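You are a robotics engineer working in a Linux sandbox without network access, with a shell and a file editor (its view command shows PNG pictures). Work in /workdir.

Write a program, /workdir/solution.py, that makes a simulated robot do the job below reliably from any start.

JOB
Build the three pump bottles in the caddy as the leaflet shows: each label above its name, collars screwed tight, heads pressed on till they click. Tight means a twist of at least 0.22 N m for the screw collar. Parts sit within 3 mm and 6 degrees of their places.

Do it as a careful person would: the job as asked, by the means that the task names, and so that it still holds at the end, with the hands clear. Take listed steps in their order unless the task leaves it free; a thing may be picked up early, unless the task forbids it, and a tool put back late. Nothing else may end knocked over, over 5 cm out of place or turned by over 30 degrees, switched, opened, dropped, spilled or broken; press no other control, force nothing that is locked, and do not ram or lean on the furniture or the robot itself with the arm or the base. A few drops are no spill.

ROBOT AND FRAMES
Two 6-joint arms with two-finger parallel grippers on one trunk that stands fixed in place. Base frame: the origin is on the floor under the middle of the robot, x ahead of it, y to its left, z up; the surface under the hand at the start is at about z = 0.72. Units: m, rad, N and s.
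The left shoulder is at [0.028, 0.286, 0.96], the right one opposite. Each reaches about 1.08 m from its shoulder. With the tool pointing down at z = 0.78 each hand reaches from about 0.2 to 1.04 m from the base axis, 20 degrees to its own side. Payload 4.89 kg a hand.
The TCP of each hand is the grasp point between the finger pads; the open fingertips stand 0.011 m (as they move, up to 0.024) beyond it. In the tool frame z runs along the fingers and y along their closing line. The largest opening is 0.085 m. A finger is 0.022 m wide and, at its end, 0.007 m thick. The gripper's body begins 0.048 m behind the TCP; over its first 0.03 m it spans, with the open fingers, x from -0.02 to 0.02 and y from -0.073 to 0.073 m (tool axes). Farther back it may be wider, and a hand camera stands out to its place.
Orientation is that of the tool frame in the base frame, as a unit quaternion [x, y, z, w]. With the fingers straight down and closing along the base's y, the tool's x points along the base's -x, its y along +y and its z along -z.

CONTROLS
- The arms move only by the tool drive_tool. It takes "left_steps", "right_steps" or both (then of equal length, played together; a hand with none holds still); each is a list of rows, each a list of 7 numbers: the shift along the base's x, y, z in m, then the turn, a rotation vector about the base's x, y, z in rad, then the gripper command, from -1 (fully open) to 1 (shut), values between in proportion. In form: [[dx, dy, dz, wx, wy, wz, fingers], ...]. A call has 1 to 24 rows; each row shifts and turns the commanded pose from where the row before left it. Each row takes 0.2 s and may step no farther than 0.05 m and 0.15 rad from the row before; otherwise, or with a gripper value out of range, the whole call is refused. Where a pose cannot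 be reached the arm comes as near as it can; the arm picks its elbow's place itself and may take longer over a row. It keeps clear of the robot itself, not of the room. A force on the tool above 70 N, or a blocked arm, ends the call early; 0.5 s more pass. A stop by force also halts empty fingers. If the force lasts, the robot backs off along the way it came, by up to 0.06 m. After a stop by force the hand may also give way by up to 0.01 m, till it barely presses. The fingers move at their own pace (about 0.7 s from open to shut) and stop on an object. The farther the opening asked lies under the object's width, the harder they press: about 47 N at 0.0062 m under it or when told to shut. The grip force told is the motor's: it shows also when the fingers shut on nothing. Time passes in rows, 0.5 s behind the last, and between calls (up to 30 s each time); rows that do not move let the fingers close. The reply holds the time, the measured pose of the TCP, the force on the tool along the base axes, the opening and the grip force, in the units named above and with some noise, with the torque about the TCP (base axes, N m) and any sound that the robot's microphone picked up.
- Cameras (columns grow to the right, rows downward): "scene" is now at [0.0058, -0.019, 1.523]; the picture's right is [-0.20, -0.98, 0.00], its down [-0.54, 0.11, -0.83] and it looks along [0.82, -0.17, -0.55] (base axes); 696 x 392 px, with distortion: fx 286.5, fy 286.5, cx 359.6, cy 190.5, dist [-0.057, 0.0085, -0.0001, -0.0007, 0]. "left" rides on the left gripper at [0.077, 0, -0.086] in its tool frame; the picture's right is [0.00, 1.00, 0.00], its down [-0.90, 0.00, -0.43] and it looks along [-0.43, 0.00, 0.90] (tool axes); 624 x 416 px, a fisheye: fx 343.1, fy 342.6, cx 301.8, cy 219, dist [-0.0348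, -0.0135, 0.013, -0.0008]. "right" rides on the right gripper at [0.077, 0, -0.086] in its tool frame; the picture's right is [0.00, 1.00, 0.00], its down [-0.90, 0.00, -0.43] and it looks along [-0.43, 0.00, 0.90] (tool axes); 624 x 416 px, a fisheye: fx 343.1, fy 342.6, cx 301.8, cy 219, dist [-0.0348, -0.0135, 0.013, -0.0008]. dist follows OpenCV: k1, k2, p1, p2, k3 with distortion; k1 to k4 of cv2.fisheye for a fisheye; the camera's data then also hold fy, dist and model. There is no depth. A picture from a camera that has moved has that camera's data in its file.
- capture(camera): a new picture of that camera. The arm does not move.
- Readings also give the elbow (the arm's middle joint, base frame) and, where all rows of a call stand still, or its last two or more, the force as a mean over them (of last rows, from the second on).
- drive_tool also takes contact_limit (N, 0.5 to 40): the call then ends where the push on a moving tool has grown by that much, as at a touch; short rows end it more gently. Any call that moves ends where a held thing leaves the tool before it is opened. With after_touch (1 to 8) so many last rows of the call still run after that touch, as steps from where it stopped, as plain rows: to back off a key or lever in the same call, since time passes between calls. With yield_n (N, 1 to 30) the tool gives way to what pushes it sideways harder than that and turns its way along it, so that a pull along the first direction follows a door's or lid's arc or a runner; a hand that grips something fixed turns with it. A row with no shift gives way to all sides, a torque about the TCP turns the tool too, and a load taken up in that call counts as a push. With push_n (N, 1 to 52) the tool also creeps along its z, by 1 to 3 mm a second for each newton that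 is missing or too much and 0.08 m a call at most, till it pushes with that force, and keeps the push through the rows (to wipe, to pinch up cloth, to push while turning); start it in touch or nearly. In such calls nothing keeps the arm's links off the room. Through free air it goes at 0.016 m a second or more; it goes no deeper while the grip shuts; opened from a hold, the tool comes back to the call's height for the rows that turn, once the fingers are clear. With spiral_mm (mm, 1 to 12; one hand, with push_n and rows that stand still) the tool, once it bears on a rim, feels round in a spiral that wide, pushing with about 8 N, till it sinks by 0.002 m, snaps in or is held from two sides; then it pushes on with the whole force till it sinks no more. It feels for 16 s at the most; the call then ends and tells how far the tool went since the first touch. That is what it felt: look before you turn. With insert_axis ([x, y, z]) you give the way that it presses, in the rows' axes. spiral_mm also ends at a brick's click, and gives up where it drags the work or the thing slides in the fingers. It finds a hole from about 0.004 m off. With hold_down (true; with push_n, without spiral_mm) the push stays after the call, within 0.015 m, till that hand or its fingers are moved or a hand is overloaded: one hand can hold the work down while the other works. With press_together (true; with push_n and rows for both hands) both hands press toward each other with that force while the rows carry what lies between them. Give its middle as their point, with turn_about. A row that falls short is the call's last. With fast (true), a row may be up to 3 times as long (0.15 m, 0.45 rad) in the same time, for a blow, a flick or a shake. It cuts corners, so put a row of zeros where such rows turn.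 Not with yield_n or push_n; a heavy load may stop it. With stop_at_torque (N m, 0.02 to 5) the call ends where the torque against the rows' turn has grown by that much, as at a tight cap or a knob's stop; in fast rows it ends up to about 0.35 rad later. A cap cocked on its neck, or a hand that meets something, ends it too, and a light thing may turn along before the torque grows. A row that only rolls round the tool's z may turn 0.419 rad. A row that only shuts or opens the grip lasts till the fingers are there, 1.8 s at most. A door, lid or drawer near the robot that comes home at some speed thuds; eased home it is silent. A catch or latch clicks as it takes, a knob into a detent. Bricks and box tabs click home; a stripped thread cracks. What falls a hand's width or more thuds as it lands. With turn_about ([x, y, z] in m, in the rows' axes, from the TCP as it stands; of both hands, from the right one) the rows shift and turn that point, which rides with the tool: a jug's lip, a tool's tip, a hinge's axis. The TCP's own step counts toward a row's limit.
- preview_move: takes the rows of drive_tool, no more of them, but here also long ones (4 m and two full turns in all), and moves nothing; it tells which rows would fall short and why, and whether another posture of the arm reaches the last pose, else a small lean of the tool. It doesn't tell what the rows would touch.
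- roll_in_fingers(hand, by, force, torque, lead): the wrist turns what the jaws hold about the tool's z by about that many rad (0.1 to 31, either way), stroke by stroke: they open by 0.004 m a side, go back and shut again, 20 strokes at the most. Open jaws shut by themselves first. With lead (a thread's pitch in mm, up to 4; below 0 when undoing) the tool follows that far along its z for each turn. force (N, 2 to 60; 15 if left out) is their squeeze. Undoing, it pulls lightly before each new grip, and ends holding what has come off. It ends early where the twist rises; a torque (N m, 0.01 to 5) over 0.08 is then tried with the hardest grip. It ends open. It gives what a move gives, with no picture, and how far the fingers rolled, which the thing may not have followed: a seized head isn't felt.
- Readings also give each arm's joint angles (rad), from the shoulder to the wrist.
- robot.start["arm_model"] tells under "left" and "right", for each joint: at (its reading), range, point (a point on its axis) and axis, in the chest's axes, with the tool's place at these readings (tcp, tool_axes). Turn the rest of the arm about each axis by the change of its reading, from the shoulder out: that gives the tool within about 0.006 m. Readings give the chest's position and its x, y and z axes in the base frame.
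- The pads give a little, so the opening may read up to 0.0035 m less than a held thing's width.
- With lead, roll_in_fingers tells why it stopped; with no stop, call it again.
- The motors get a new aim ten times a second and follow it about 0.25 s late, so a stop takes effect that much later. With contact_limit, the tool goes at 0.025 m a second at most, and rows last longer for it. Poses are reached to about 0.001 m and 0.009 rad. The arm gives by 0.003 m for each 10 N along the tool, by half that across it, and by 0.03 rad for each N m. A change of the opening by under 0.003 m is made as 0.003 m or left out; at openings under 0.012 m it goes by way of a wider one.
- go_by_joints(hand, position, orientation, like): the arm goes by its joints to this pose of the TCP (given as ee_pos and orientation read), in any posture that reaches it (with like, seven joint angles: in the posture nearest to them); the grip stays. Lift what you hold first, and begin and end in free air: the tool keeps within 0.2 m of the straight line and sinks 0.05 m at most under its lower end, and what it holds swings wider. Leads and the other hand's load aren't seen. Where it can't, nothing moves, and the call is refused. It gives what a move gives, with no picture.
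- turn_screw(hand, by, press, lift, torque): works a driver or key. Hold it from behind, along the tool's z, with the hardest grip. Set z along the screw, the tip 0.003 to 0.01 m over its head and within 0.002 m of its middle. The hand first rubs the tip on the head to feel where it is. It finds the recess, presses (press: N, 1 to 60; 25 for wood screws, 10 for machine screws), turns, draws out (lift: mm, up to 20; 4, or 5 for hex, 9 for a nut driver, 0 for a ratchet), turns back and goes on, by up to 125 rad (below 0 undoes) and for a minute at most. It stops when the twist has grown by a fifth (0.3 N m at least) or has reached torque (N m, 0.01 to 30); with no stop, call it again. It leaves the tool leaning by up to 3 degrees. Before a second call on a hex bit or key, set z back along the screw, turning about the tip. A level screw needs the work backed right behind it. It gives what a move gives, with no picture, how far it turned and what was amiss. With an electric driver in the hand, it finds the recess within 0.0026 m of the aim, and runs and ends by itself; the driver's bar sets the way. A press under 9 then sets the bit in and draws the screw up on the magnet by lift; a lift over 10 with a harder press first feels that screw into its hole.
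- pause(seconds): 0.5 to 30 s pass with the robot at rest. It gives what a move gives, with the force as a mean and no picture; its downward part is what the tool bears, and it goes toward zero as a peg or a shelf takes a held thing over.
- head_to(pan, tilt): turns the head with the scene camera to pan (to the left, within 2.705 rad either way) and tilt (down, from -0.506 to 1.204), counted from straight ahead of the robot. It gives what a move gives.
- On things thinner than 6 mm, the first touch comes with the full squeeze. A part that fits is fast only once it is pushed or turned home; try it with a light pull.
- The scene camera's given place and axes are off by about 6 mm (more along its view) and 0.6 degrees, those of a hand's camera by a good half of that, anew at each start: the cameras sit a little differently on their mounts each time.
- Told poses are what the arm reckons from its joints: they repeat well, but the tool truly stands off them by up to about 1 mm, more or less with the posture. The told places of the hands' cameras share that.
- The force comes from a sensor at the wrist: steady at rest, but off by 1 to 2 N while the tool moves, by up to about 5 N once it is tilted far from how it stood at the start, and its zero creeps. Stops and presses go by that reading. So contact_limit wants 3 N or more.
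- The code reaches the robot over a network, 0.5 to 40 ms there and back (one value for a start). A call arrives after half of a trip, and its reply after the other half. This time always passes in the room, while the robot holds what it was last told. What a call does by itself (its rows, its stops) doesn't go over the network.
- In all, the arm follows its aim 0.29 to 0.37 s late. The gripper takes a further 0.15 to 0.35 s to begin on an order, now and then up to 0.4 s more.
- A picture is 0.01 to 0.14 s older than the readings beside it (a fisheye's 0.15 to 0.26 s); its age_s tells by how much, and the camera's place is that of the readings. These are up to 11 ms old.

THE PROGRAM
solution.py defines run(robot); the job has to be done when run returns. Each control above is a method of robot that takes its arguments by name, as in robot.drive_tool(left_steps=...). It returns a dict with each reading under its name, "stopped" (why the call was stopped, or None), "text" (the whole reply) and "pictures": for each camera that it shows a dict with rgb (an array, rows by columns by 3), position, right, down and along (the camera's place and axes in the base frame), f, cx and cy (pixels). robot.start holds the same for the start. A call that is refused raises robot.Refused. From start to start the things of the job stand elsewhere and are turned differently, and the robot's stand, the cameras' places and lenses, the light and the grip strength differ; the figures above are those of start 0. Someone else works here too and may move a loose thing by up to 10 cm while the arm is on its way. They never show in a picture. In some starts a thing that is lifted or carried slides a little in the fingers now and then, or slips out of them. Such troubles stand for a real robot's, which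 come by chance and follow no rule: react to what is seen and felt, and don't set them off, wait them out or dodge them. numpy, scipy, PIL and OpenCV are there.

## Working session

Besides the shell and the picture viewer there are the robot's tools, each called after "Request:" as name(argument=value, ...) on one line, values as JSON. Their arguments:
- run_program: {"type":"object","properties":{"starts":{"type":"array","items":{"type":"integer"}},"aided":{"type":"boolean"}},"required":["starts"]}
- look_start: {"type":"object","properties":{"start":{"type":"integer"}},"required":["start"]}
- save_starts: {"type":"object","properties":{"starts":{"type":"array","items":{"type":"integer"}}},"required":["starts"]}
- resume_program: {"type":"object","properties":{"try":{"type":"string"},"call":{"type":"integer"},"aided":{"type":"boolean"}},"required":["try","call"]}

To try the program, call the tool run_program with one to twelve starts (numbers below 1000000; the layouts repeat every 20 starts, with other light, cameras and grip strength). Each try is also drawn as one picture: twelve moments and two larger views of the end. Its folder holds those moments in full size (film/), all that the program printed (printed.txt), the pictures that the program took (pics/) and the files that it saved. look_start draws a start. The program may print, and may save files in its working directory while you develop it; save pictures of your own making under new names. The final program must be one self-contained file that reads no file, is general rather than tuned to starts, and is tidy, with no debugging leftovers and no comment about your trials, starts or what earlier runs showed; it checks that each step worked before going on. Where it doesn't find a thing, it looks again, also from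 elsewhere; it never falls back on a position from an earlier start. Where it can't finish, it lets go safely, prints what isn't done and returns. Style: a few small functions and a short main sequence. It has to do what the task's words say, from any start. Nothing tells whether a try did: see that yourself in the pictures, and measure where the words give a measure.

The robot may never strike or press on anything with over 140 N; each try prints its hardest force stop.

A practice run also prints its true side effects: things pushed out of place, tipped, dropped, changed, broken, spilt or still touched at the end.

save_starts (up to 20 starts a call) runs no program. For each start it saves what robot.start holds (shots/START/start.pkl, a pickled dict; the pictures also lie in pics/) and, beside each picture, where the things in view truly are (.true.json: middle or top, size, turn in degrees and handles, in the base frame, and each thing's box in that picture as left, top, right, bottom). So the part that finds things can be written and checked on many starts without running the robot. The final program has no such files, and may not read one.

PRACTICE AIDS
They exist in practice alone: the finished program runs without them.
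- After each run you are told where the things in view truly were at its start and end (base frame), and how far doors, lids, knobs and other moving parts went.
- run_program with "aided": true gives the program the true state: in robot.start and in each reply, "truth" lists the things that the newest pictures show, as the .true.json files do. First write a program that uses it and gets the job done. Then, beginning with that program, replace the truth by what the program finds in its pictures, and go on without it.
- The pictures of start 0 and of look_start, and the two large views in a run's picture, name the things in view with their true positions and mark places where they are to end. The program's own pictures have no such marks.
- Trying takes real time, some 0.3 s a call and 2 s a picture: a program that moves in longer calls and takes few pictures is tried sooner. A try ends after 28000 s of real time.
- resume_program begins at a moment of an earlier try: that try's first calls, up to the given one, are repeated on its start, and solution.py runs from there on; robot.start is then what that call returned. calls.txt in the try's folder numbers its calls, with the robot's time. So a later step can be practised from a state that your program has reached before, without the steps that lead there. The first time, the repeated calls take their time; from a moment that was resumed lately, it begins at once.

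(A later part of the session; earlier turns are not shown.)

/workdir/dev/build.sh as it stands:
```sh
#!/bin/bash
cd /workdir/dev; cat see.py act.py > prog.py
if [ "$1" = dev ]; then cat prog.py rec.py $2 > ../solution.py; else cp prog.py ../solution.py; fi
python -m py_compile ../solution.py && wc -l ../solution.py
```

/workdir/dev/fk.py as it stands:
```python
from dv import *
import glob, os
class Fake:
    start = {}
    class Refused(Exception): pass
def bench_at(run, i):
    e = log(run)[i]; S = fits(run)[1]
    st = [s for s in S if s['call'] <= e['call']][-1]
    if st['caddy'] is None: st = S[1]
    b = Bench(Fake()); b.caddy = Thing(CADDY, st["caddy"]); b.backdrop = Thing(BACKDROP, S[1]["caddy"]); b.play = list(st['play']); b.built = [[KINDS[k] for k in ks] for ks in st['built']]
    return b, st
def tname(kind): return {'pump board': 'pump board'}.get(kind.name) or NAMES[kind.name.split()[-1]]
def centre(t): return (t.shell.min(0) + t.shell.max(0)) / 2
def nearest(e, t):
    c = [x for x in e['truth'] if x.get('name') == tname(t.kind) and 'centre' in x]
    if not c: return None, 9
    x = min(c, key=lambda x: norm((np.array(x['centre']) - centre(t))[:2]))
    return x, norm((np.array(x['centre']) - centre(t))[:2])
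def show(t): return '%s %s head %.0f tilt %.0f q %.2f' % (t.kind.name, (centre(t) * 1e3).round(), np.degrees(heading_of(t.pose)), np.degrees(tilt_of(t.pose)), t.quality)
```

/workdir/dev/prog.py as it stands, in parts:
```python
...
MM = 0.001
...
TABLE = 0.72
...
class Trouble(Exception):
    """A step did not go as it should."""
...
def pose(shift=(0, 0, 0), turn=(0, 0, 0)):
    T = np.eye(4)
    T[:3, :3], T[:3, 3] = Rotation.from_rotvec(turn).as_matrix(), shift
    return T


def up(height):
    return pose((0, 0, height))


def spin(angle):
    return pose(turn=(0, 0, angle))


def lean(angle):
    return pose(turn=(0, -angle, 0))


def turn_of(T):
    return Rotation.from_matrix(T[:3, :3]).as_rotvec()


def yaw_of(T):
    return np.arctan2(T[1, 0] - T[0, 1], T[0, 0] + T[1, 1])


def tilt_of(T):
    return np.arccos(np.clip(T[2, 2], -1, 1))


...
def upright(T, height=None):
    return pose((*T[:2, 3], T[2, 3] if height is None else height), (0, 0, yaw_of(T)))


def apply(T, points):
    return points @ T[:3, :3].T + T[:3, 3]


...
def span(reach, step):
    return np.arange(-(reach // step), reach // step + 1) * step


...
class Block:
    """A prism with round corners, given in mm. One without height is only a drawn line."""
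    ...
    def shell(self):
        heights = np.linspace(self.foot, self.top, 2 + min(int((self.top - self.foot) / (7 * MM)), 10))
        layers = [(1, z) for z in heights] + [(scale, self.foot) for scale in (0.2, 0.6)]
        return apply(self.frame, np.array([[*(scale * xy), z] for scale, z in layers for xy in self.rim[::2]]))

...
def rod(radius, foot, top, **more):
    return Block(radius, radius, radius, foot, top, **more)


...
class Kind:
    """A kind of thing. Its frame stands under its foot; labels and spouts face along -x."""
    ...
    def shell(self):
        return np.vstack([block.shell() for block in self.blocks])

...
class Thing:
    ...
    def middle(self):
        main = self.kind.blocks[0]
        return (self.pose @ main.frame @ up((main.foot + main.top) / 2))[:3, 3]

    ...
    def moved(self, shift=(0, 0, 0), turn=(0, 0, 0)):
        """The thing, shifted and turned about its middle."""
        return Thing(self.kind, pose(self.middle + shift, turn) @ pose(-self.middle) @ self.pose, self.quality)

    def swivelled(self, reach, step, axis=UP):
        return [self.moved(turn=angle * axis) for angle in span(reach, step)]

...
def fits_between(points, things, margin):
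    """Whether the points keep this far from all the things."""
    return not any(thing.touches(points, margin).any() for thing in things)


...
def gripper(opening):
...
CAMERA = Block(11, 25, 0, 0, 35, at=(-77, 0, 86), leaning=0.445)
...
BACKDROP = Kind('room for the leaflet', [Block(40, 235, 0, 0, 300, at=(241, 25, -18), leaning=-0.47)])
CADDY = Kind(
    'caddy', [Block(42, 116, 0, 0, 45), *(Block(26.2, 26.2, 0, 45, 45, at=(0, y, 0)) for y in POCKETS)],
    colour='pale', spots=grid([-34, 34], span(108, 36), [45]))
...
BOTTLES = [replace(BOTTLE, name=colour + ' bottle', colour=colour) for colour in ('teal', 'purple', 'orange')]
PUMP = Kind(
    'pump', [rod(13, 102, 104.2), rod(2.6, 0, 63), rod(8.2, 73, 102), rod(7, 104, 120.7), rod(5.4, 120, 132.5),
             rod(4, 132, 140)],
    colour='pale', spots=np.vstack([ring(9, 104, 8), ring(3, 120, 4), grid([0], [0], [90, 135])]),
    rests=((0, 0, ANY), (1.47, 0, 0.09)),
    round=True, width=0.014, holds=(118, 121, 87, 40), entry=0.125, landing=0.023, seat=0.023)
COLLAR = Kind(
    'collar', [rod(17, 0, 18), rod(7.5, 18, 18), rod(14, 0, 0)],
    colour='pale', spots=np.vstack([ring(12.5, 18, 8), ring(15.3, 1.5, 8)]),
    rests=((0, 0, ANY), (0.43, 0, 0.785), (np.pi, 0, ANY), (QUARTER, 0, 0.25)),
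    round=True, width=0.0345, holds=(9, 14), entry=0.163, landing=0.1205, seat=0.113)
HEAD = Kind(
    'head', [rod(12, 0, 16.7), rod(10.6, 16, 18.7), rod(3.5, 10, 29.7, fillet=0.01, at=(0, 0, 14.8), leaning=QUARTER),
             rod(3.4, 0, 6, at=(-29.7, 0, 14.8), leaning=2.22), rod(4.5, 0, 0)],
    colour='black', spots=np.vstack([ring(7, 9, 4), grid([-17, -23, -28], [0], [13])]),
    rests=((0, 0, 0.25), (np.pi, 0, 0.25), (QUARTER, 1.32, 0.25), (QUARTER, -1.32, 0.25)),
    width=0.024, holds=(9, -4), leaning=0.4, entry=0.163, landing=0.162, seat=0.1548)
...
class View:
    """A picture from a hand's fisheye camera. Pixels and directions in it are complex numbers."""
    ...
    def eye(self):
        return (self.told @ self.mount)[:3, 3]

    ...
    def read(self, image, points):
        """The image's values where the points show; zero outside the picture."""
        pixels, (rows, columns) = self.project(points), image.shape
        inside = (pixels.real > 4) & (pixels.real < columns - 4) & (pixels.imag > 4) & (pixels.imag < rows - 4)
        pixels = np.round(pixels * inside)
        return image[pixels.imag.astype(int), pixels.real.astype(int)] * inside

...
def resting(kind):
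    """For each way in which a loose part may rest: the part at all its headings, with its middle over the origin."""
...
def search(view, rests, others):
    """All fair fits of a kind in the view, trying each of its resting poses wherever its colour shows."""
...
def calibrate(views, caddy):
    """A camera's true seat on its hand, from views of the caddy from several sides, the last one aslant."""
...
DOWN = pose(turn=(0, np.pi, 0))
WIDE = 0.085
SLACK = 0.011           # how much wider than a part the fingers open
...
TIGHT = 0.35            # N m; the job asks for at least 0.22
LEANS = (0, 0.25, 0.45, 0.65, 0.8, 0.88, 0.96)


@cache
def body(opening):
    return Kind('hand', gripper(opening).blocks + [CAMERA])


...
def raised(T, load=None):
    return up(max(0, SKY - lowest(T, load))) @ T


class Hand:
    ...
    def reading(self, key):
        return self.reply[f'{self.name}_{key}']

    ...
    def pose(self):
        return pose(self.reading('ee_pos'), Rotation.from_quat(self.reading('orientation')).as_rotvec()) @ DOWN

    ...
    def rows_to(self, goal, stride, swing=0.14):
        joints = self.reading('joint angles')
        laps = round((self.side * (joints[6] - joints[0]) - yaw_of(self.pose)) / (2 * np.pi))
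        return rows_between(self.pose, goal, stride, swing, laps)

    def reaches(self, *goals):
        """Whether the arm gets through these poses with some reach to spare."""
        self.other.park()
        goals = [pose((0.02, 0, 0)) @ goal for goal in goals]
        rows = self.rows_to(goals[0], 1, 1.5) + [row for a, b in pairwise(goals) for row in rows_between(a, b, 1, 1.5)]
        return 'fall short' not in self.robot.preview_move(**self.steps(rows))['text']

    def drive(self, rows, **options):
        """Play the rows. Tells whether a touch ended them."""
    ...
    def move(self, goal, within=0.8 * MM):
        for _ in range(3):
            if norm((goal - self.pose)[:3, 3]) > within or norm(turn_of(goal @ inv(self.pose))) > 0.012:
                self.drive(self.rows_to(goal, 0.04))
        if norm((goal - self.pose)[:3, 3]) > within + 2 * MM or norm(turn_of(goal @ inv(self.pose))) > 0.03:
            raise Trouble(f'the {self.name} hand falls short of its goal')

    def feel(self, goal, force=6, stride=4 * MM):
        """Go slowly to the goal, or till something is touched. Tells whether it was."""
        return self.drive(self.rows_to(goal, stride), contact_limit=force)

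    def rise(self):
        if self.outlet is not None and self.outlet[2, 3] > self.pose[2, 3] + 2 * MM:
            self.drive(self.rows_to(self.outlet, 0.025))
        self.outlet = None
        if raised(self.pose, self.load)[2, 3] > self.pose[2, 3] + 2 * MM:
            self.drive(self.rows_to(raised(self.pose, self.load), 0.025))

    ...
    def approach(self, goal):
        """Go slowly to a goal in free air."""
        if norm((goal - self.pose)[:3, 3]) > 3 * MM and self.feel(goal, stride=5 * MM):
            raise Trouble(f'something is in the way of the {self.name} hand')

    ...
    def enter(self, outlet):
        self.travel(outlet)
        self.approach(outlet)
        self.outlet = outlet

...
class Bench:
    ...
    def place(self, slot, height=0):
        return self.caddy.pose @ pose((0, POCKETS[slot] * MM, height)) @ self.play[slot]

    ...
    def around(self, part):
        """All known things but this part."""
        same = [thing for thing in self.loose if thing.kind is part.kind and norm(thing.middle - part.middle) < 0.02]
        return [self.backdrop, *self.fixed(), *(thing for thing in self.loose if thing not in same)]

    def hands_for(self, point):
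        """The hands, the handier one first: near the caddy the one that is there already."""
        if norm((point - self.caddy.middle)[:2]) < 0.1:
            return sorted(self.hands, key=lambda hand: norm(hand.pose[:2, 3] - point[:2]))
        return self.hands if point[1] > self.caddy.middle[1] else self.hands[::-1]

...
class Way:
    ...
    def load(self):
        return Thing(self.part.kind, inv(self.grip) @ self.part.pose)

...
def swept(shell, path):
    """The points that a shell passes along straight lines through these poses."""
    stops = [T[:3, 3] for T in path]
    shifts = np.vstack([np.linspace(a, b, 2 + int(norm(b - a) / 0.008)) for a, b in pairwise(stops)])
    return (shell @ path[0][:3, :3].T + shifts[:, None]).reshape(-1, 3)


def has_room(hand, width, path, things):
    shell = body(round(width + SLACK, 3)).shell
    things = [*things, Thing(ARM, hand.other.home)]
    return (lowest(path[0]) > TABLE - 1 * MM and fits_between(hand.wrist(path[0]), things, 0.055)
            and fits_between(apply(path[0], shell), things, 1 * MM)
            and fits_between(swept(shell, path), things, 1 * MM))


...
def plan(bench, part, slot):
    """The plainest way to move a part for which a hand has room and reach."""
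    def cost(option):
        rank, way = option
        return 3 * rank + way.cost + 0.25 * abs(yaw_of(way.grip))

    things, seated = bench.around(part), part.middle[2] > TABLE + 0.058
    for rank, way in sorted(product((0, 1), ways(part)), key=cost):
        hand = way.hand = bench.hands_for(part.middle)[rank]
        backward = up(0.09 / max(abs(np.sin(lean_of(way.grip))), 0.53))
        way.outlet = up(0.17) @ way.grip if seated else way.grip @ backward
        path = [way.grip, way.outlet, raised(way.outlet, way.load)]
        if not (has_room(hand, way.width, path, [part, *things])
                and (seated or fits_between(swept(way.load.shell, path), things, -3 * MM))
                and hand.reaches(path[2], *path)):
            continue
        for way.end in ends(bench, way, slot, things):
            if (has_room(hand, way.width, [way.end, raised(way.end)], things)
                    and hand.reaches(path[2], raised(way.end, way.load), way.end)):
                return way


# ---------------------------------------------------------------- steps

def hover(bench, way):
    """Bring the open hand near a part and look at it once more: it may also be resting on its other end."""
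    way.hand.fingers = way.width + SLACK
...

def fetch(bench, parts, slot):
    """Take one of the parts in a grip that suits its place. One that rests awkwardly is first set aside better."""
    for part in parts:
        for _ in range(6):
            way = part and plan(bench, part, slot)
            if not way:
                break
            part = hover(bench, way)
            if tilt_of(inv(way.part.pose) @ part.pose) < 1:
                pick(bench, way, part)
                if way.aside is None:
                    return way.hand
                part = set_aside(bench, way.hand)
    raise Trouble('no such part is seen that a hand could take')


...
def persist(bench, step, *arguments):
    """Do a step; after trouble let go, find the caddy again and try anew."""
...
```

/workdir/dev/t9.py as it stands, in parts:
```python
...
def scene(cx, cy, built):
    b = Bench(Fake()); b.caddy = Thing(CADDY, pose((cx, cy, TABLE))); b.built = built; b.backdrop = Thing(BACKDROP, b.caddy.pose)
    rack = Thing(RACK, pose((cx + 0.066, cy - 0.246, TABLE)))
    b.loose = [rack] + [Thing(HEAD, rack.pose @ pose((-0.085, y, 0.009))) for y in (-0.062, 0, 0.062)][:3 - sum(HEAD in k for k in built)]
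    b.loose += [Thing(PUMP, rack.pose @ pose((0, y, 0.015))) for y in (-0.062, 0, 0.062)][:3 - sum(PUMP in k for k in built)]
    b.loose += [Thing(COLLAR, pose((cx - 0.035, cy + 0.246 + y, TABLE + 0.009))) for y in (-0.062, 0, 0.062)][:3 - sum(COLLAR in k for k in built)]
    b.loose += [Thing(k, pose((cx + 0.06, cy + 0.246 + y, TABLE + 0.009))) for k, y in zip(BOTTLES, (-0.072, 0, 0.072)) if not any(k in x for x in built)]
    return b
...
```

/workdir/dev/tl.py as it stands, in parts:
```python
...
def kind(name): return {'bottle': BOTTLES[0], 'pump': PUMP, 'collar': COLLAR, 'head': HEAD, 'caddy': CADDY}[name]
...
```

```bash
cd /workdir; python - <<'E'
s = open('dev/act.py').read()
def rep(a, b):
    global s
    assert s.count(a) == 1, a
    s = s.replace(a, b)
rep('''

# ---------------------------------------------------------------- steps
''', '''

def plan_drag(bench, part):
    """A hand, its pose with the shut fingertips on top of a part, and a free way along which to draw the part back."""
    things, top = bench.around(part), pose((*part.middle[:2], part.shell[:, 2].max()))
    for hand, turn, leaning in product(bench.hands_for(part.middle), sorted(span(1.6, 0.25), key=abs), LEANS[2:]):
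        touch = top @ spin(turn) @ lean(leaning) @ pose((0.011, 0, 0.024))
        back = pose(apply(spin(turn), [-0.06, 0, 0]))
        path = [touch, up(8 * MM) @ touch, up(8 * MM) @ back @ touch, raised(back @ touch)]
        if (has_room(hand, -SLACK, path, things) and hand.reaches(*path[::-1])
                and fits_between(swept(part.kind.shell, [part.pose, back @ part.pose]), things, -3 * MM)):
            return hand, touch, back
    raise Trouble(f'no hand gets at the {part.kind.name}')


# ---------------------------------------------------------------- steps
''')
rep('''def fetch(bench, parts, slot):
    """Take one of the parts in a grip that suits its place. One that rests awkwardly is first set aside better."""
    for part in parts:
        for _ in range(6):
            way = part and plan(bench, part, slot)
            if not way:
                break
''', '''def drag(bench, part):
    """Draw a part that cannot be gripped out into the open, with a light push on its top."""
    hand, touch, back = plan_drag(bench, part)
    hand.fingers = 0
    hand.enter(up(8 * MM) @ back @ touch)
    hand.approach(up(8 * MM) @ touch)
    if hand.feel(up(-6 * MM) @ touch, 3, 2 * MM):
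        hand.move(up(-1 * MM) @ hand.pose, 0.5 * MM)
        hand.feel(back @ hand.pose, 12)
    hand.rise()


def fetch(bench, parts, slot):
    """Take one of the parts in a grip that suits its place. One that rests awkwardly is first set aside better."""
    cornered = []
    for part in parts:
        for _ in range(6):
            way = part and plan(bench, part, slot)
            if not way:
                cornered += [part] if part and part.middle[2] < TABLE + 0.04 else []
                break
''')
rep('''    raise Trouble('no such part is seen that a hand could take')
''', '''    if cornered:
        drag(bench, max(cornered, key=lambda part: part.quality))
    raise Trouble('no such part is seen that a hand could take')
''')
open('dev/act.py', 'w').write(s)
E
cd dev; cat see.py act.py > prog.py; cat > t14.py <<'E'
from t9 import *
import sys
def one(b, part):
    b.loose = [t for t in b.loose if t.kind is not HEAD] + [part]
    t0 = time.time(); w = plan(b, part, 2)
    if w: return 'G' if w.aside is None else 'g'
    try: h, touch, back = plan_drag(b, part); return 'd'
    except Trouble: return '-'
built = [[BOTTLES[i], PUMP, COLLAR] + [HEAD] * (i < 2) for i in range(3)]
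b = scene(0.69, -0.07, built); rack = b.loose[0]
k = int(sys.argv[1])
for x in (0.025, 0.01, -0.006, -0.02, -0.035, -0.05):
    row = ''
    for y in (-0.076, -0.06, -0.03, 0, 0.06, 0.076):
        t = Thing(HEAD, rack.pose @ pose((x, y, 0.009)))
        if k == 1:
            t = resting(HEAD)[2][5]; t = t.moved(apply(rack.pose, [x, y, 0]) * [1, 1, 0] + [0, 0, 0.003])
        row += one(b, t) if fits_between(t.shell, [rack], -1 * MM) else ' '
    print(x, row, flush=True)
E
export OMP_NUM_THREADS=1 OPENBLAS_NUM_THREADS=1; (timeout 550 python t14.py 0 > /tmp/a0 &  timeout 550 python t14.py 1 > /tmp/a1; wait); cat /tmp/a0 /tmp/a1
```

```text
0.025 ------
0.01 --gG--
-0.006 -dGGd-
-0.02 -GGGG-
-0.035 GGGGGG
-0.05 GGGGGG
0.025 ----- 
0.01 --gg- 
-0.006 -gggd-
-0.02 -gggd-
-0.035 gggggd
-0.05 gggggg
```

```bash
cd /workdir; python - <<'E'
s = open('dev/act.py').read()
def rep(a, b):
    global s
    assert s.count(a) == 1, a
    s = s.replace(a, b)
rep('''LEANS = (0, 0.25, 0.45, 0.65, 0.8, 0.88, 0.96)
''', '''LEANS = (0, 0.25, 0.45, 0.65, 0.8, 0.88, 0.96)
SHUT = Kind('shut hand', [Block(11, 7.5, 0, -24, 0), *(Block(14, 14 + 0.8 * z, 0, z, z + 8) for z in range(0, 64, 8)),
                          rod(45, 72, 240), CAMERA])
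''')
rep('''def has_room(hand, width, path, things):
    shell = body(round(width + SLACK, 3)).shell
''', '''def has_room(hand, shell, path, things):
''')
rep('''        if not (has_room(hand, way.width, path, [part, *things])''', '''        shell = body(round(way.width + SLACK, 3)).shell
        if not (has_room(hand, shell, path, [part, *things])''')
rep("has_room(hand, way.width, [way.end", "has_room(hand, shell, [way.end")
rep("has_room(hand, -SLACK, path, things)", "has_room(hand, SHUT.shell, path, things)")
open('dev/act.py', 'w').write(s)
E
cd dev; cat see.py act.py > prog.py; cat > t15.py <<'E'
from t9 import *
import sys
built = [[BOTTLES[i], PUMP, COLLAR] + [HEAD] * (i < 2) for i in range(3)]
b = scene(0.64, -0.07, built); rack = b.loose[0]; b.loose = [rack]
ys = (-0.076, -0.073, -0.068, -0.06, -0.045, 0, 0.06, 0.073)
print(ys)
for x in ((0.025, 0.015, 0.005), (-0.006, -0.015, -0.025))[int(sys.argv[1])]:
    row = []
    for y in ys:
        t = Thing(HEAD, rack.pose @ pose((x, y, 0.009)))
        try: h, touch, back = plan_drag(b, t); row.append('%s%5.2f/%.2f' % (h.name[0], yaw_of(touch), tilt_of(touch)))
        except Trouble: row.append('     -     ')
    print('%6.3f' % x, *row, flush=True)
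E
export OMP_NUM_THREADS=1 OPENBLAS_NUM_THREADS=1; (timeout 550 python t15.py 0 > /tmp/a0 &  timeout 550 python t15.py 1 > /tmp/a1; wait); cat /tmp/a0 /tmp/a1
```

```text
(-0.076, -0.073, -0.068, -0.06, -0.045, 0, 0.06, 0.073)
 0.025      -           -           -           -           -           -           -           -     
 0.015      -           -           -      r-0.25/0.96 r-0.25/0.96 r 0.00/0.88      -           -     
 0.005      -      r-0.50/0.96 r-0.50/0.96 r-0.25/0.88 r 0.00/0.88 r 0.00/0.80 r 0.25/0.88 r 0.50/0.96
(-0.076, -0.073, -0.068, -0.06, -0.045, 0, 0.06, 0.073)
-0.006 r-0.50/0.96 r-0.50/0.96 r-0.25/0.88 r 0.00/0.88 r 0.00/0.80 r 0.00/0.65 r 0.00/0.88 r 0.50/0.96
-0.015 r-0.25/0.96 r 0.00/0.96 r 0.00/0.80 r 0.00/0.80 r 0.00/0.65 r 0.00/0.65 r 0.00/0.80 r 0.00/0.96
-0.025 r 0.00/0.88 r 0.00/0.80 r 0.00/0.65 r 0.00/0.65 r 0.00/0.45 r 0.00/0.45 r 0.00/0.65 r 0.00/0.80
```

```bash
cd /workdir; sed -i 's/sorted(span(1.6, 0.25), key=abs), LEANS\[2:\]):/sorted(span(1.6, 0.25), key=abs), LEANS[:1:-1]):/' dev/act.py; cd dev; cat see.py act.py > prog.py; ls ../runs/040_start125/pics | grep png | head -14 | tr '\n' ' '; cat ../runs/040_start125/pics/010_left.json; echo; sed -n 770,812p ../runs/040_start125/calls.txt | tr '\n' ';'
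```

```text
000_left.png 000_right.png 000_scene.png 005_left.png 010_left.png 015_left.png 020_left.png 024_left.png 030_right.png 035_right.png 040_right.png 044_right.png 049_right.png 055_left.png {"position": [0.6373, -0.1339, 1.0402], "right": [-0.9971, 0.0761, 0.0018], "down": [0.0694, 0.9001, 0.43], "along": [0.0311, 0.4289, -0.9029], "f": 343.1, "cx": 301.8, "cy": 219.0, "fy": 342.6, "dist": [-0.0348, -0.0135, 0.013, -0.0008], "model": "fisheye", "age_s": 0.189}
770 1644.0 s capture;771 1667.0 s preview_move;772 1671.3 s drive_tool;773 1672.3 s pause;774 1672.3 s capture;775 1692.8 s preview_move;776 1695.4 s drive_tool;777 1696.5 s pause;778 1696.5 s capture;779 1710.1 s preview_move;780 1711.8 s drive_tool;781 1712.9 s pause;782 1712.9 s capture;783 1717.2 s drive_tool;784 1717.2 s preview_move;785 1719.8 s drive_tool;786 1720.9 s pause;787 1720.9 s capture;788 1748.4 s drive_tool;789 1748.4 s preview_move;790 1750.1 s drive_tool;791 1751.1 s pause;792 1751.2 s capture;793 1755.3 s drive_tool;794 1755.3 s preview_move;795 1757.8 s drive_tool;796 1758.8 s pause;797 1758.8 s capture;798 1785.7 s drive_tool;799 1785.8 s preview_move;800 1787.5 s drive_tool;801 1788.6 s pause;802 1788.6 s capture;803 1792.7 s pause;804 1794.2 s pause;805 1794.2 s preview_move;806 1796.4 s drive_tool;807 1797.4 s pause;808 1797.5 s capture;809 1799.8 s preview_move;810 1801.6 s drive_tool;811 1802.7 s pause;812 1802.7 s capture;
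```

```bash
cd /workdir/dev; export OMP_NUM_THREADS=1 OPENBLAS_NUM_THREADS=1; cat > mkres2.py <<'E'
"""mkres2.py RUN: rebuilds mounts/caddy of a clean run from its saved pictures -> res.py"""
import sys, json, glob
from prog import *
run = sys.argv[1]
files = sorted(glob.glob(f'/workdir/runs/{run}/pics/*.png'), key=lambda f: int(f.split('/')[-1].split('_')[0]))[3:]
def view(f):
    p = json.load(open(f[:-3] + 'json')); p['rgb'] = cv2.imread(f)[..., ::-1].copy()
    told = pose(p['position'], turn_of(np.c_[p['right'], p['down'], p['along']]))
    cam = pose((0.077, 0, -0.086), turn_of(np.c_[[0, 1, 0], [-0.9026, 0, -0.4305], [-0.4305, 0, 0.9026]]))
    return View(p, Thing(gripper(0.085), told @ inv(cam) @ DOWN), np.eye(4))
caddy = Thing(CADDY, upright(search(view(files[0]), [Thing(CADDY, up(TABLE)).swivelled(0.55, 0.05)], [])[0].pose, TABLE))
mounts = []
for k in (1, 5):
    m, c = calibrate([view(f) for f in files[k:k + 4]], caddy); caddy = Thing(CADDY, upright(c.pose, TABLE)); mounts.append(m)
L = lambda a: 'np.array(%r)' % np.asarray(a).tolist()
open('res.py', 'w').write(f'''
def restore(bench, built):
    bench.caddy = Thing(CADDY, {L(caddy.pose)}); bench.backdrop = Thing(BACKDROP, bench.caddy.pose)
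    bench.built = built
    for h, m in zip(bench.hands, {L(mounts)}): h.mount = m; h.fingers = min(WIDE, h.reading('opening'))
''')
print(caddy.pose[:3, 3], [m[:3, 3] * 1e3 for m in mounts])
E
python mkres2.py 040_start125
cat > x7.py <<'E'

def build(bench):
    restore(bench, [[BOTTLES[i], PUMP, COLLAR] + [HEAD] * (i < 2) for i in range(3)])
    persist(bench, bring, 2, HEAD)
    for step in (press, finish):
        persist(bench, step, 2)
    bench.built[2].append(HEAD)
E
./build.sh dev "res.py x7.py"
```

```text
[ 0.64043844 -0.07187896  0.72      ] [array([ 3.99505472, -3.43925056, -3.4848599 ]), array([-0.20648155,  0.52405055,  1.70136015])]
1351 ../solution.py
```

Request:
resume_program(try="040_start125", call=804, aided=true)

```text
start 125: the program ran to its end; ended at 2317 s after 201 calls; force stops 0; side effects: none; picture: runs/041_start125/film.png
truly, at the start (base frame, m): shower caddy middle [0.641, -0.072, 0.742], turned -89.0 degrees; refill bottle middle [0.704, 0.094, 0.785], turned -96.0 degrees; dip tube pump middle [0.705, -0.264, 0.805], turned -90.0 degrees; refill bottle middle [0.72, 0.238, 0.785], turned -96.0 degrees; dip tube pump middle [0.705, -0.326, 0.805], turned -90.0 degrees; refill bottle middle [0.712, 0.166, 0.785], turned -96.0 degrees; dip tube pump middle [0.705, -0.388, 0.805], turned -90.0 degrees; screw collar middle [0.624, 0.237, 0.738], turned -96.0 degrees; pump head middle [0.608, -0.264, 0.739], turned -90.0 degrees; screw collar middle [0.618, 0.176, 0.738], turned -96.0 degrees; pump head middle [0.608, -0.326, 0.739], turned -90.0 degrees; screw collar middle [0.611, 0.114, 0.738], turned -96.0 degrees; pump head middle [0.608, -0.388, 0.739], turned -90.0 degrees; pump board middle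 [0.66, -0.326, 0.778], turned -90.0 degrees; bottle board middle [0.667, 0.17, 0.724], turned -96.0 degrees
truly, at the end (base frame, m): shower caddy middle [0.641, -0.072, 0.742], turned -90.0 degrees; refill bottle middle [0.641, 0.002, 0.788], turned -90.0 degrees; dip tube pump middle [0.642, -0.145, 0.813], turned -92.0 degrees; refill bottle middle [0.641, -0.072, 0.788], turned -90.0 degrees; dip tube pump middle [0.641, 0.002, 0.813], turned -87.0 degrees; refill bottle middle [0.642, -0.146, 0.788], turned -90.0 degrees; dip tube pump middle [0.641, -0.072, 0.813], turned -73.0 degrees; screw collar middle [0.642, -0.146, 0.842], turned 60.0 degrees; pump head middle [0.629, 0.002, 0.884], turned -91.0 degrees; screw collar middle [0.641, -0.072, 0.842], turned 64.0 degrees; pump head middle [0.629, -0.072, 0.884], turned -90.0 degrees; screw collar middle [0.641, 0.002, 0.842], turned 64.0 degrees; pump head middle [0.63, -0.145, 0.884], turned -90.0 degrees; pump board middle [0.66, -0.326, 0.778], turned -90.0 degrees; bottle board middle [0.667, 0.17, 0.724], turned -96.0 degrees
bring: no such part is seen that a hand could take
teal bottle: built
purple bottle: built
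orange bottle: built
```

```bash
cd /workdir; grep -v "REST\|stroke/turn\|search survey" runs/041_start125/ev.txt | grep -n "" | grep -B14 -A42 "drag" | cut -c1-175 | head -90; grep "identify examine" runs/041_start125/ev.txt
```

```text
53:      fit 15 identify examine head [ 698.9 -397.8  729. ] yaw 3.5 tilt 0.0 q 0.62  1.9s
54:PLAN 72 head [ 699. -398.  737.] tilt 0 None 1s [([0.687, -0.399, 0.739], -86.0, 0)]
55:73 2054.2 park/move/drive r 5 [0.5003, -0.4402, 1.0205] 0.0848 [-0.1, 0.8, -0.6] 0.02 
56:75 2057.5 travel/move/drive l 9 [0.664, 0.1493, 1.0334] 0.0853 [-1.9, 0.0, 0.1] 0.05 
57:77 PIC 16 fetch/find/survey/look_at/look_at
58:78 2088.4 park/move/drive l 9 [0.5, 0.439, 1.0195] 0.0853 [-0.9, -0.6, -0.2] 0.05 
59:80 2090.1 travel/move/drive r 5 [0.6706, -0.3969, 0.936] 0.0848 [-0.8, 0.4, 0.2] -0.02 
60:82 PIC 17 fetch/find/examine/look_at/look_at
61:      fit 17 identify examine head [ 698.8 -397.8  729. ] yaw 3.3 tilt 0.0 q 0.61  1.8s
62:PLAN 82 head [ 699. -398.  737.] tilt 0 None 1s [([0.687, -0.399, 0.739], -86.0, 0)]
63:84 2096.0 travel/move/drive r 7 [0.628, -0.3801, 0.9348] 0.0 [-1.9, 0.8, -0.4] -0.08 
64:85 2101.5 approach/feel/drive r 24 [0.6278, -0.38, 0.817] 0.0 [-2.6, 0.9, 0.2] -0.05 
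65:86 2103.8 approach/feel/drive r 8 [0.6279, -0.3799, 0.778] 0.0 [-2.7, 0.4, 0.3] 0.02 
66:87 2106.8 approach/feel/drive r 12 [0.6855, -0.3943, 0.7775] 0.0 [-2.6, 0.7, 0.3] -0.03 
67:88 2108.6 drag/feel/drive r 7 [0.6859, -0.3945, 0.7704] 0.0 [-2.1, 0.8, 1.1] -0.01 ['stopped in row 6 (right hand): the force on the tool changed by as much as was asked; t
68:89 2109.5 drag/move/drive r 1 [0.6859, -0.3945, 0.7703] 0.0 [-2.1, 0.8, 2.5] -0.05 
69:90 2110.3 drag/move/drive r 1 [0.6858, -0.3945, 0.7703] 0.0 [-2.1, 0.7, 4.6] -0.04 
70:91 2111.2 drag/move/drive r 1 [0.6859, -0.3946, 0.7703] 0.0 [-2.5, -0.1, 7.4] 0.03 
71:92 2114.9 drag/feel/drive r 15 [0.628, -0.3793, 0.7701] 0.0 [-0.5, -0.3, 7.6] -0.06 
72:93 2115.8 drag/rise/drive r 1 [0.627, -0.3799, 0.7753] 0.0 [-2.8, 1.1, 0.3] -0.08 
73:94 2117.8 drag/rise/drive r 7 [0.6275, -0.3802, 0.9342] 0.0 [-2.4, 1.1, -0.4] -0.09 
74:TROUBLE ('no such part is seen that a hand could take',) bring/fetch
75:97 2122.1 release/set_fingers/drive r 1 [0.6276, -0.3801, 0.9342] 0.0109 [-2.7, 1.0, -0.5] -0.07 
76:99 2124.4 travel/move/drive r 8 [0.6154, -0.1528, 0.9916] 0.0848 [-0.6, 0.1, -0.6] 0.01 
77:101 PIC 18 bring/inspect/look_at/look_at
78:      fit 18 track locate caddy [640.5 -71.8 720.2] yaw 0.4 tilt 0.0 q 0.55  0.6s
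79:      fit 18 track locate orange bottle [ 641.4 -145.8  732. ] yaw 0.1 tilt 0.0 q 0.63  0.1s
80:      fit 18 track inspect head [ 641.2 -144.9  881.8] yaw 23.3 tilt 0.1 q 0.19  1.4s
81:103 2129.4 travel/move/drive r 5 [0.6492, -0.3116, 1.033] 0.0848 [0.0, 0.1, 0.3] 0.02 
82:105 PIC 19 fetch/find/survey/look_at/look_at
83:107 2141.2 travel/move/drive r 4 [0.6115, -0.3829, 0.9369] 0.0848 [-0.3, 0.8, -0.2] -0.02 
84:109 PIC 20 fetch/find/examine/look_at/look_at
85:      fit 20 identify examine head [ 639.7 -382.3  729. ] yaw 3.6 tilt 0.0 q 0.59  1.7s
86:PLAN 111 head [ 640. -382.  737.] tilt 0 right yaw 4 lean 0.45 w 23.9 z 757.0 cost 0.1 0s [([0.628, -0.383, 0.739], -86.0, 0)]
87:112 2145.9 travel/move/drive r 2 [0.5593, -0.3876, 0.9364] 0.0348 [-0.7, 0.8, 0.0] -0.04 
88:113 2147.8 approach/feel/drive r 6 [0.5593, -0.3876, 0.9094] 0.0348 [-1.0, 1.2, 0.4] -0.06 
89:114 2152.8 approach/feel/drive r 22 [0.6076, -0.3857, 0.8109] 0.0348 [-1.0, 0.3, 0.4] -0.01 
90:116 PIC 21 bring/fetch/hover
91:      fit 21 relocate hover head [ 640.6 -382.2  729. ] yaw 2.9 tilt 0.0 q 0.67  0.4s
92:      fit 21 relocate hover head [ 640.6 -382.2  746. ] yaw 2.4 tilt 178.4 q 0.58  0.3s
93:117 2155.5 pick/move/drive r 1 [0.6081, -0.3839, 0.8111] 0.0348 [-1.4, 0.6, 0.4] -0.02 
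94:118 2158.6 pick/feel/drive r 12 [0.6334, -0.3824, 0.7569] 0.0348 [-1.3, 0.4, 0.4] -0.02 
95:120 PIC 22 bring/fetch/pick
96:      fit 22 relocate pick head [ 640.9 -381.9  729.3] yaw 2.7 tilt 0.0 q 0.64  0.3s
97:121 2160.9 pick/move/drive r 1 [0.6335, -0.3825, 0.757] 0.0348 [-1.5, 0.6, 0.1] -0.03 
98:122 2162.3 clasp/set_fingers/drive r 1 [0.6334, -0.3824, 0.7572] 0.0239 [-1.3, 0.8, 0.6] -0.05 
99:123 2164.4 travel/rise/drive r 7 [0.5591, -0.3872, 0.9094] 0.0239 [-0.6, 0.5, -0.4] -0.06 
100:124 2165.5 travel/rise/drive r 2 [0.559, -0.3873, 0.9379] 0.0239 [-1.0, 0.8, -0.7] -0.08 
101:125 2167.6 travel/move/drive r 7 [0.6335, -0.1452, 0.9382] 0.0239 [-1.8, 0.3, -0.1] -0.02 
102:127 PIC 23 bring/put/aim
103:      fit 23 track see_load head [ 641.4 -145.2  909.8] yaw 0.9 tilt 0.6 q 0.66  0.5s
104:      fit 23 track locate caddy [640.6 -71.6 720.1] yaw 0.3 tilt 0.0 q 0.55  0.6s
105:      fit 23 track locate orange bottle [ 641.6 -145.6  732. ] yaw 0.1 tilt 0.0 q 0.60  0.1s
106:128 2170.8 descend/move/drive r 1 [0.6338, -0.1457, 0.9381] 0.0239 [-1.3, 0.4, -0.1] -0.03 
107:129 2172.3 approach/feel/drive r 4 [0.634, -0.1464, 0.921] 0.0239 [-1.0, 0.9, -0.2] -0.05 
108:131 PIC 24 bring/put/aim
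109:      fit 24 track see_load head [ 641.7 -145.8  893.1] yaw -0.2 tilt 0.3 q 0.65  0.6s
110:      fit 24 track locate caddy [640.5 -71.7 720.2] yaw 0.3 tilt 0.0 q 0.58  0.7s
111:      fit 24 track locate orange bottle [ 641.5 -145.7  732. ] yaw 0.1 tilt 0.0 q 0.61  0.2s
112:132 2177.1 put/feel/drive r 9 [0.6342, -0.1461, 0.9098] 0.0239 [-0.9, 0.7, 0.6] -0.02 ['stopped in row 9 (right hand): the force on the tool changed by as much as was aske
113:133 2182.4 bring/feel/drive r 23 [0.6348, -0.1462, 0.9025] 0.0239 [-0.5, 0.0, 1.4] 0.01 ['heard: snap', 'stopped in row 23 (right hand): the force on the tool changed by a
114:134 2183.6 release/set_fingers/drive r 1 [0.6346, -0.1462, 0.9023] 0.0348 [-1.1, 0.6, 0.2] -0.03 
115:136 2184.7 look_at/rise/drive r 2 [0.6337, -0.1459, 0.9361] 0.0348 [-1.0, 0.9, -0.2] -0.08 
      fit 1 identify examine head [ 699.  -397.7  729. ] yaw 3.1 tilt 0.0 q 0.60  1.8s
      fit 3 identify examine head [ 698.8 -397.7  729. ] yaw 3.5 tilt 0.0 q 0.60  1.9s
      fit 5 identify examine head [ 698.9 -398.   729. ] yaw 3.3 tilt 0.0 q 0.62  1.8s
      fit 7 identify examine head [588.8  95.2 741.8] yaw -107.0 tilt 85.9 q 0.12  1.8s
      fit 9 identify examine head [577.7  97.6 735.8] yaw -5.6 tilt 80.4 q 0.14  1.6s
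      fit 11 identify examine head [591.6  88.3 736. ] yaw 179.1 tilt 87.6 q 0.15  1.4s
      fit 13 identify examine head [ 699.1 -398.   729. ] yaw 3.2 tilt 0.0 q 0.59  1.9s
      fit 15 identify examine head [ 698.9 -397.8  729. ] yaw 3.5 tilt 0.0 q 0.62  1.9s
      fit 17 identify examine head [ 698.8 -397.8  729. ] yaw 3.3 tilt 0.0 q 0.61  1.8s
      fit 20 identify examine head [ 639.7 -382.3  729. ] yaw 3.6 tilt 0.0 q 0.59  1.7s
```

```bash
cd /workdir; python - <<'E'
s = open('dev/act.py').read()
a = "        hand.move(up(-1 * MM) @ hand.pose, 0.5 * MM)\n"
assert s.count(a) == 1
s = s.replace(a, "        hand.drive(hand.rows_to(up(-2.5 * MM) @ hand.pose, 0.01))    # the arm gives, and pushes with about 6 N\n")
open('dev/act.py', 'w').write(s)
E
cd dev; cat see.py act.py > prog.py; export OMP_NUM_THREADS=1 OPENBLAS_NUM_THREADS=1; cp res.py res125.py; python mkres2.py 040_start129; cp res.py res129.py; python mkres2.py 040_start130; cp res.py res130.py
cat > x8.py <<'E'

def build(bench):
    restore(bench, [[BOTTLES[i], PUMP, COLLAR, HEAD] for i in range(3)])
    bench.built[0].pop()
    persist(bench, finish, 0)
    bench.built[0].append(HEAD)
E
sed 's/    persist(bench, finish, 0)/    persist(bench, press, 0)/' x8.py > x9.py
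./build.sh dev "res130.py x8.py"
```

```text
[ 0.73896225 -0.12975844  0.72      ] [array([3.68483735, 4.94832065, 2.4434353 ]), array([ 1.50684192, -1.95330637,  2.67317623])]
[ 0.68777885 -0.02614508  0.72      ] [array([ 4.73334419,  0.21490295, -2.47629832]), array([-0.65586177, -2.93359809, -0.49147246])]
1350 ../solution.py
```

Request:
resume_program(try="040_start130", call=903, aided=true)

```text
start 130: the program ran to its end; ended at 1906 s after 33 calls; force stops 0; side effects: none; picture: runs/042_start130/film.png
truly, at the start (base frame, m): shower caddy middle [0.687, -0.026, 0.742], turned -91.0 degrees; refill bottle middle [0.748, 0.147, 0.785], turned -87.0 degrees; dip tube pump middle [0.755, -0.214, 0.805], turned -90.0 degrees; refill bottle middle [0.74, 0.292, 0.785], turned -87.0 degrees; dip tube pump middle [0.755, -0.276, 0.805], turned -90.0 degrees; refill bottle middle [0.744, 0.22, 0.785], turned -87.0 degrees; dip tube pump middle [0.755, -0.338, 0.805], turned -90.0 degrees; screw collar middle [0.646, 0.276, 0.738], turned -87.0 degrees; pump head middle [0.658, -0.214, 0.739], turned -90.0 degrees; screw collar middle [0.649, 0.215, 0.738], turned -87.0 degrees; pump head middle [0.658, -0.276, 0.739], turned -90.0 degrees; screw collar middle [0.653, 0.153, 0.738], turned -87.0 degrees; pump head middle [0.658, -0.338, 0.739], turned -90.0 degrees; pump board middle [0.71, -0.276, 0.778], turned -90.0 degrees; bottle board middle [0.699, 0.217, 0.724], turned -87.0 degrees
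truly, at the end (base frame, m): shower caddy middle [0.688, -0.026, 0.742], turned -92.0 degrees; refill bottle middle [0.69, 0.047, 0.788], turned -92.0 degrees; dip tube pump middle [0.69, 0.047, 0.813], turned -96.0 degrees; refill bottle middle [0.688, -0.025, 0.788], turned -92.0 degrees; dip tube pump middle [0.685, -0.1, 0.813], turned -84.0 degrees; refill bottle middle [0.686, -0.1, 0.788], turned -92.0 degrees; dip tube pump middle [0.688, -0.025, 0.813], turned -99.0 degrees; screw collar middle [0.686, -0.1, 0.842], turned 68.0 degrees; pump head middle [0.673, -0.1, 0.884], turned -94.0 degrees; screw collar middle [0.69, 0.047, 0.842], turned 81.0 degrees; pump head middle [0.676, -0.024, 0.884], turned -92.0 degrees; screw collar middle [0.688, -0.025, 0.842], turned 74.0 degrees; pump head middle [0.678, 0.047, 0.884], turned -92.0 degrees; pump board middle [0.71, -0.276, 0.778], turned -90.0 degrees; bottle board middle [0.699, 0.217, 0.724], turned -87.0 degrees
teal bottle: built
purple bottle: built
orange bottle: built
```

```bash
cd /workdir; grep REST runs/042_start130/ev.txt | tail -3; dev/build.sh dev "res129.py x9.py"
```

```text
21 1878.0 REST 1 0.49 0.0 False
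22 1881.5 REST 3 0.44 0.0 False
23 1892.1 REST 10 0.39 0.0 False
1350 ../solution.py
```

Request:
resume_program(try="040_start129", call=1022, aided=true)

```text
start 129: the program ran to its end; ended at 2002 s after 18 calls; force stops 0; side effects: none; picture: runs/043_start129/film.png
truly, at the start (base frame, m): shower caddy middle [0.74, -0.13, 0.742], turned -90.0 degrees; refill bottle middle [0.805, 0.043, 0.785], turned -90.0 degrees; dip tube pump middle [0.805, -0.314, 0.805], turned -90.0 degrees; refill bottle middle [0.805, 0.189, 0.785], turned -90.0 degrees; dip tube pump middle [0.805, -0.376, 0.805], turned -90.0 degrees; refill bottle middle [0.805, 0.116, 0.785], turned -90.0 degrees; dip tube pump middle [0.805, -0.438, 0.805], turned -90.0 degrees; screw collar middle [0.71, 0.178, 0.738], turned -90.0 degrees; pump head middle [0.708, -0.314, 0.739], turned -90.0 degrees; screw collar middle [0.71, 0.116, 0.738], turned -90.0 degrees; pump head middle [0.708, -0.376, 0.739], turned -90.0 degrees; screw collar middle [0.71, 0.054, 0.738], turned -90.0 degrees; pump head middle [0.708, -0.438, 0.739], turned -90.0 degrees; pump board middle [0.76, -0.376, 0.778], turned -90.0 degrees; bottle board middle [0.76, 0.116, 0.724], turned -90.0 degrees
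truly, at the end (base frame, m): shower caddy middle [0.74, -0.13, 0.742], turned -91.0 degrees; refill bottle middle [0.742, -0.055, 0.788], turned -91.0 degrees; dip tube pump middle [0.741, -0.129, 0.813], turned -97.0 degrees; refill bottle middle [0.74, -0.129, 0.788], turned -91.0 degrees; dip tube pump middle [0.739, -0.204, 0.813], turned -85.0 degrees; refill bottle middle [0.739, -0.204, 0.788], turned -91.0 degrees; dip tube pump middle [0.743, -0.055, 0.813], turned -88.0 degrees; screw collar middle [0.739, -0.204, 0.842], turned 70.0 degrees; pump head middle [0.727, -0.204, 0.884], turned -91.0 degrees; screw collar middle [0.742, -0.055, 0.842], turned 69.0 degrees; pump head middle [0.729, -0.129, 0.884], turned -92.0 degrees; screw collar middle [0.74, -0.129, 0.842], turned 71.0 degrees; pump head middle [0.73, -0.055, 0.884], turned -91.0 degrees; pump board middle [0.76, -0.376, 0.778], turned -90.0 degrees
teal bottle: built
purple bottle: built
orange bottle: built
```

```bash
cd /workdir; grep "press/\|snap" runs/043_start129/ev.txt | cut -c1-160; dev/build.sh dev "res125.py x7.py"
```

```text
4 PIC 0 press/stand_over
5 1980.1 press/set_fingers/drive r 1 [0.7401, -0.0559, 0.9344] 0.0 [1.2, 0.0, 0.0] 0.03 
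8 1983.8 press/feel/drive r 6 [0.74, -0.0557, 0.9175] 0.0 [0.5, -0.2, 0.6] 0.02 ['stopped in row 6 (right hand): the force on the tool changed by as much as was
9 1986.5 press/push/drive r 10 [0.7408, -0.0555, 0.9171] 0.0 [-1.1, -0.6, 21.9] 0.03 
10 1989.2 press/push/drive r 10 [0.7411, -0.0554, 0.917] 0.0 [-2.5, -1.6, 37.4] 0.04 
11 1991.9 press/push/drive r 10 [0.7413, -0.0552, 0.9169] 0.0 [-5.0, -2.5, 50.5] 0.07 
12 1992.8 press/move/drive r 1 [0.7408, -0.0554, 0.9173] 0.0 [2.2, 0.5, 11.5] 0.06 
13 1993.6 press/move/drive r 1 [0.7392, -0.0562, 0.9308] 0.0 [0.8, -0.5, -0.3] 0.03 
14 1994.5 press/move/drive r 1 [0.7404, -0.0556, 0.9376] 0.0 [1.2, -0.3, -0.5] 0.03 
1351 ../solution.py
```

Request:
resume_program(try="040_start125", call=804, aided=true)

```text
start 125: the program ran to its end; ended at 2277 s after 184 calls; force stops 0; side effects: none; picture: runs/044_start125/film.png
truly, at the start (base frame, m): shower caddy middle [0.641, -0.072, 0.742], turned -89.0 degrees; refill bottle middle [0.704, 0.094, 0.785], turned -96.0 degrees; dip tube pump middle [0.705, -0.264, 0.805], turned -90.0 degrees; refill bottle middle [0.72, 0.238, 0.785], turned -96.0 degrees; dip tube pump middle [0.705, -0.326, 0.805], turned -90.0 degrees; refill bottle middle [0.712, 0.166, 0.785], turned -96.0 degrees; dip tube pump middle [0.705, -0.388, 0.805], turned -90.0 degrees; screw collar middle [0.624, 0.237, 0.738], turned -96.0 degrees; pump head middle [0.608, -0.264, 0.739], turned -90.0 degrees; screw collar middle [0.618, 0.176, 0.738], turned -96.0 degrees; pump head middle [0.608, -0.326, 0.739], turned -90.0 degrees; screw collar middle [0.611, 0.114, 0.738], turned -96.0 degrees; pump head middle [0.608, -0.388, 0.739], turned -90.0 degrees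; pump board middle [0.66, -0.326, 0.778], turned -90.0 degrees; bottle board middle [0.667, 0.17, 0.724], turned -96.0 degrees
truly, at the end (base frame, m): shower caddy middle [0.641, -0.072, 0.742], turned -90.0 degrees; refill bottle middle [0.641, 0.002, 0.788], turned -90.0 degrees; dip tube pump middle [0.641, -0.145, 0.813], turned -92.0 degrees; refill bottle middle [0.641, -0.072, 0.788], turned -90.0 degrees; dip tube pump middle [0.641, 0.002, 0.813], turned -87.0 degrees; refill bottle middle [0.641, -0.146, 0.788], turned -90.0 degrees; dip tube pump middle [0.641, -0.072, 0.813], turned -73.0 degrees; screw collar middle [0.641, -0.146, 0.842], turned 59.0 degrees; pump head middle [0.629, 0.002, 0.884], turned -91.0 degrees; screw collar middle [0.641, -0.072, 0.842], turned 64.0 degrees; pump head middle [0.629, -0.072, 0.884], turned -90.0 degrees; screw collar middle [0.641, 0.002, 0.842], turned 64.0 degrees; pump head middle [0.629, -0.145, 0.884], turned -90.0 degrees; pump board middle [0.66, -0.326, 0.778], turned -90.0 degrees; bottle board middle [0.667, 0.17, 0.724], turned -96.0 degrees
bring: no such part is seen that a hand could take
teal bottle: built
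purple bottle: built
orange bottle: built
```

```bash
cd /workdir; dev/build.sh; cp dev/prog.py dev/prog_045.py; awk 'length > 120' solution.py; grep -n "open(\|pickle\|truth\|restore" solution.py; diff dev/prog_040.py solution.py
```

```text
1280 ../solution.py
540a541,542
> SHUT = Kind('shut hand', [Block(11, 7.5, 0, -24, 0), *(Block(14, 14 + 0.8 * z, 0, z, z + 8) for z in range(0, 64, 8)),
>                           rod(45, 72, 240), CAMERA])
892,893c894
< def has_room(hand, width, path, things):
<     shell = body(round(width + SLACK, 3)).shell
---
> def has_room(hand, shell, path, things):
971c972,973
<         if not (has_room(hand, way.width, path, [part, *things])
---
>         shell = body(round(way.width + SLACK, 3)).shell
>         if not (has_room(hand, shell, path, [part, *things])
976c978
<             if (has_room(hand, way.width, [way.end, raised(way.end)], things)
---
>             if (has_room(hand, shell, [way.end, raised(way.end)], things)
980a983,995
> def plan_drag(bench, part):
>     """A hand, its pose with the shut fingertips on top of a part, and a free way along which to draw the part back."""
>     things, top = bench.around(part), pose((*part.middle[:2], part.shell[:, 2].max()))
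>     for hand, turn, leaning in product(bench.hands_for(part.middle), sorted(span(1.6, 0.25), key=abs), LEANS[:1:-1]):
>         touch = top @ spin(turn) @ lean(leaning) @ pose((0.011, 0, 0.024))
>         back = pose(apply(spin(turn), [-0.06, 0, 0]))
>         path = [touch, up(8 * MM) @ touch, up(8 * MM) @ back @ touch, raised(back @ touch)]
>         if (has_room(hand, SHUT.shell, path, things) and hand.reaches(*path[::-1])
>                 and fits_between(swept(part.kind.shell, [part.pose, back @ part.pose]), things, -3 * MM)):
>             return hand, touch, back
>     raise Trouble(f'no hand gets at the {part.kind.name}')
> 
> 
1026a1042,1053
> def drag(bench, part):
>     """Draw a part that cannot be gripped out into the open, with a light push on its top."""
>     hand, touch, back = plan_drag(bench, part)
>     hand.fingers = 0
>     hand.enter(up(8 * MM) @ back @ touch)
>     hand.approach(up(8 * MM) @ touch)
>     if hand.feel(up(-6 * MM) @ touch, 3, 2 * MM):
>         hand.drive(hand.rows_to(up(-2.5 * MM) @ hand.pose, 0.01))    # the arm gives, and pushes with about 6 N
>         hand.feel(back @ hand.pose, 12)
>     hand.rise()
> 
> 
1028a1056
>     cornered = []
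1032a1061
>                 cornered += [part] if part and part.middle[2] < TABLE + 0.04 else []
1039a1069,1070
>     if cornered:
>         drag(bench, max(cornered, key=lambda part: part.quality))
```

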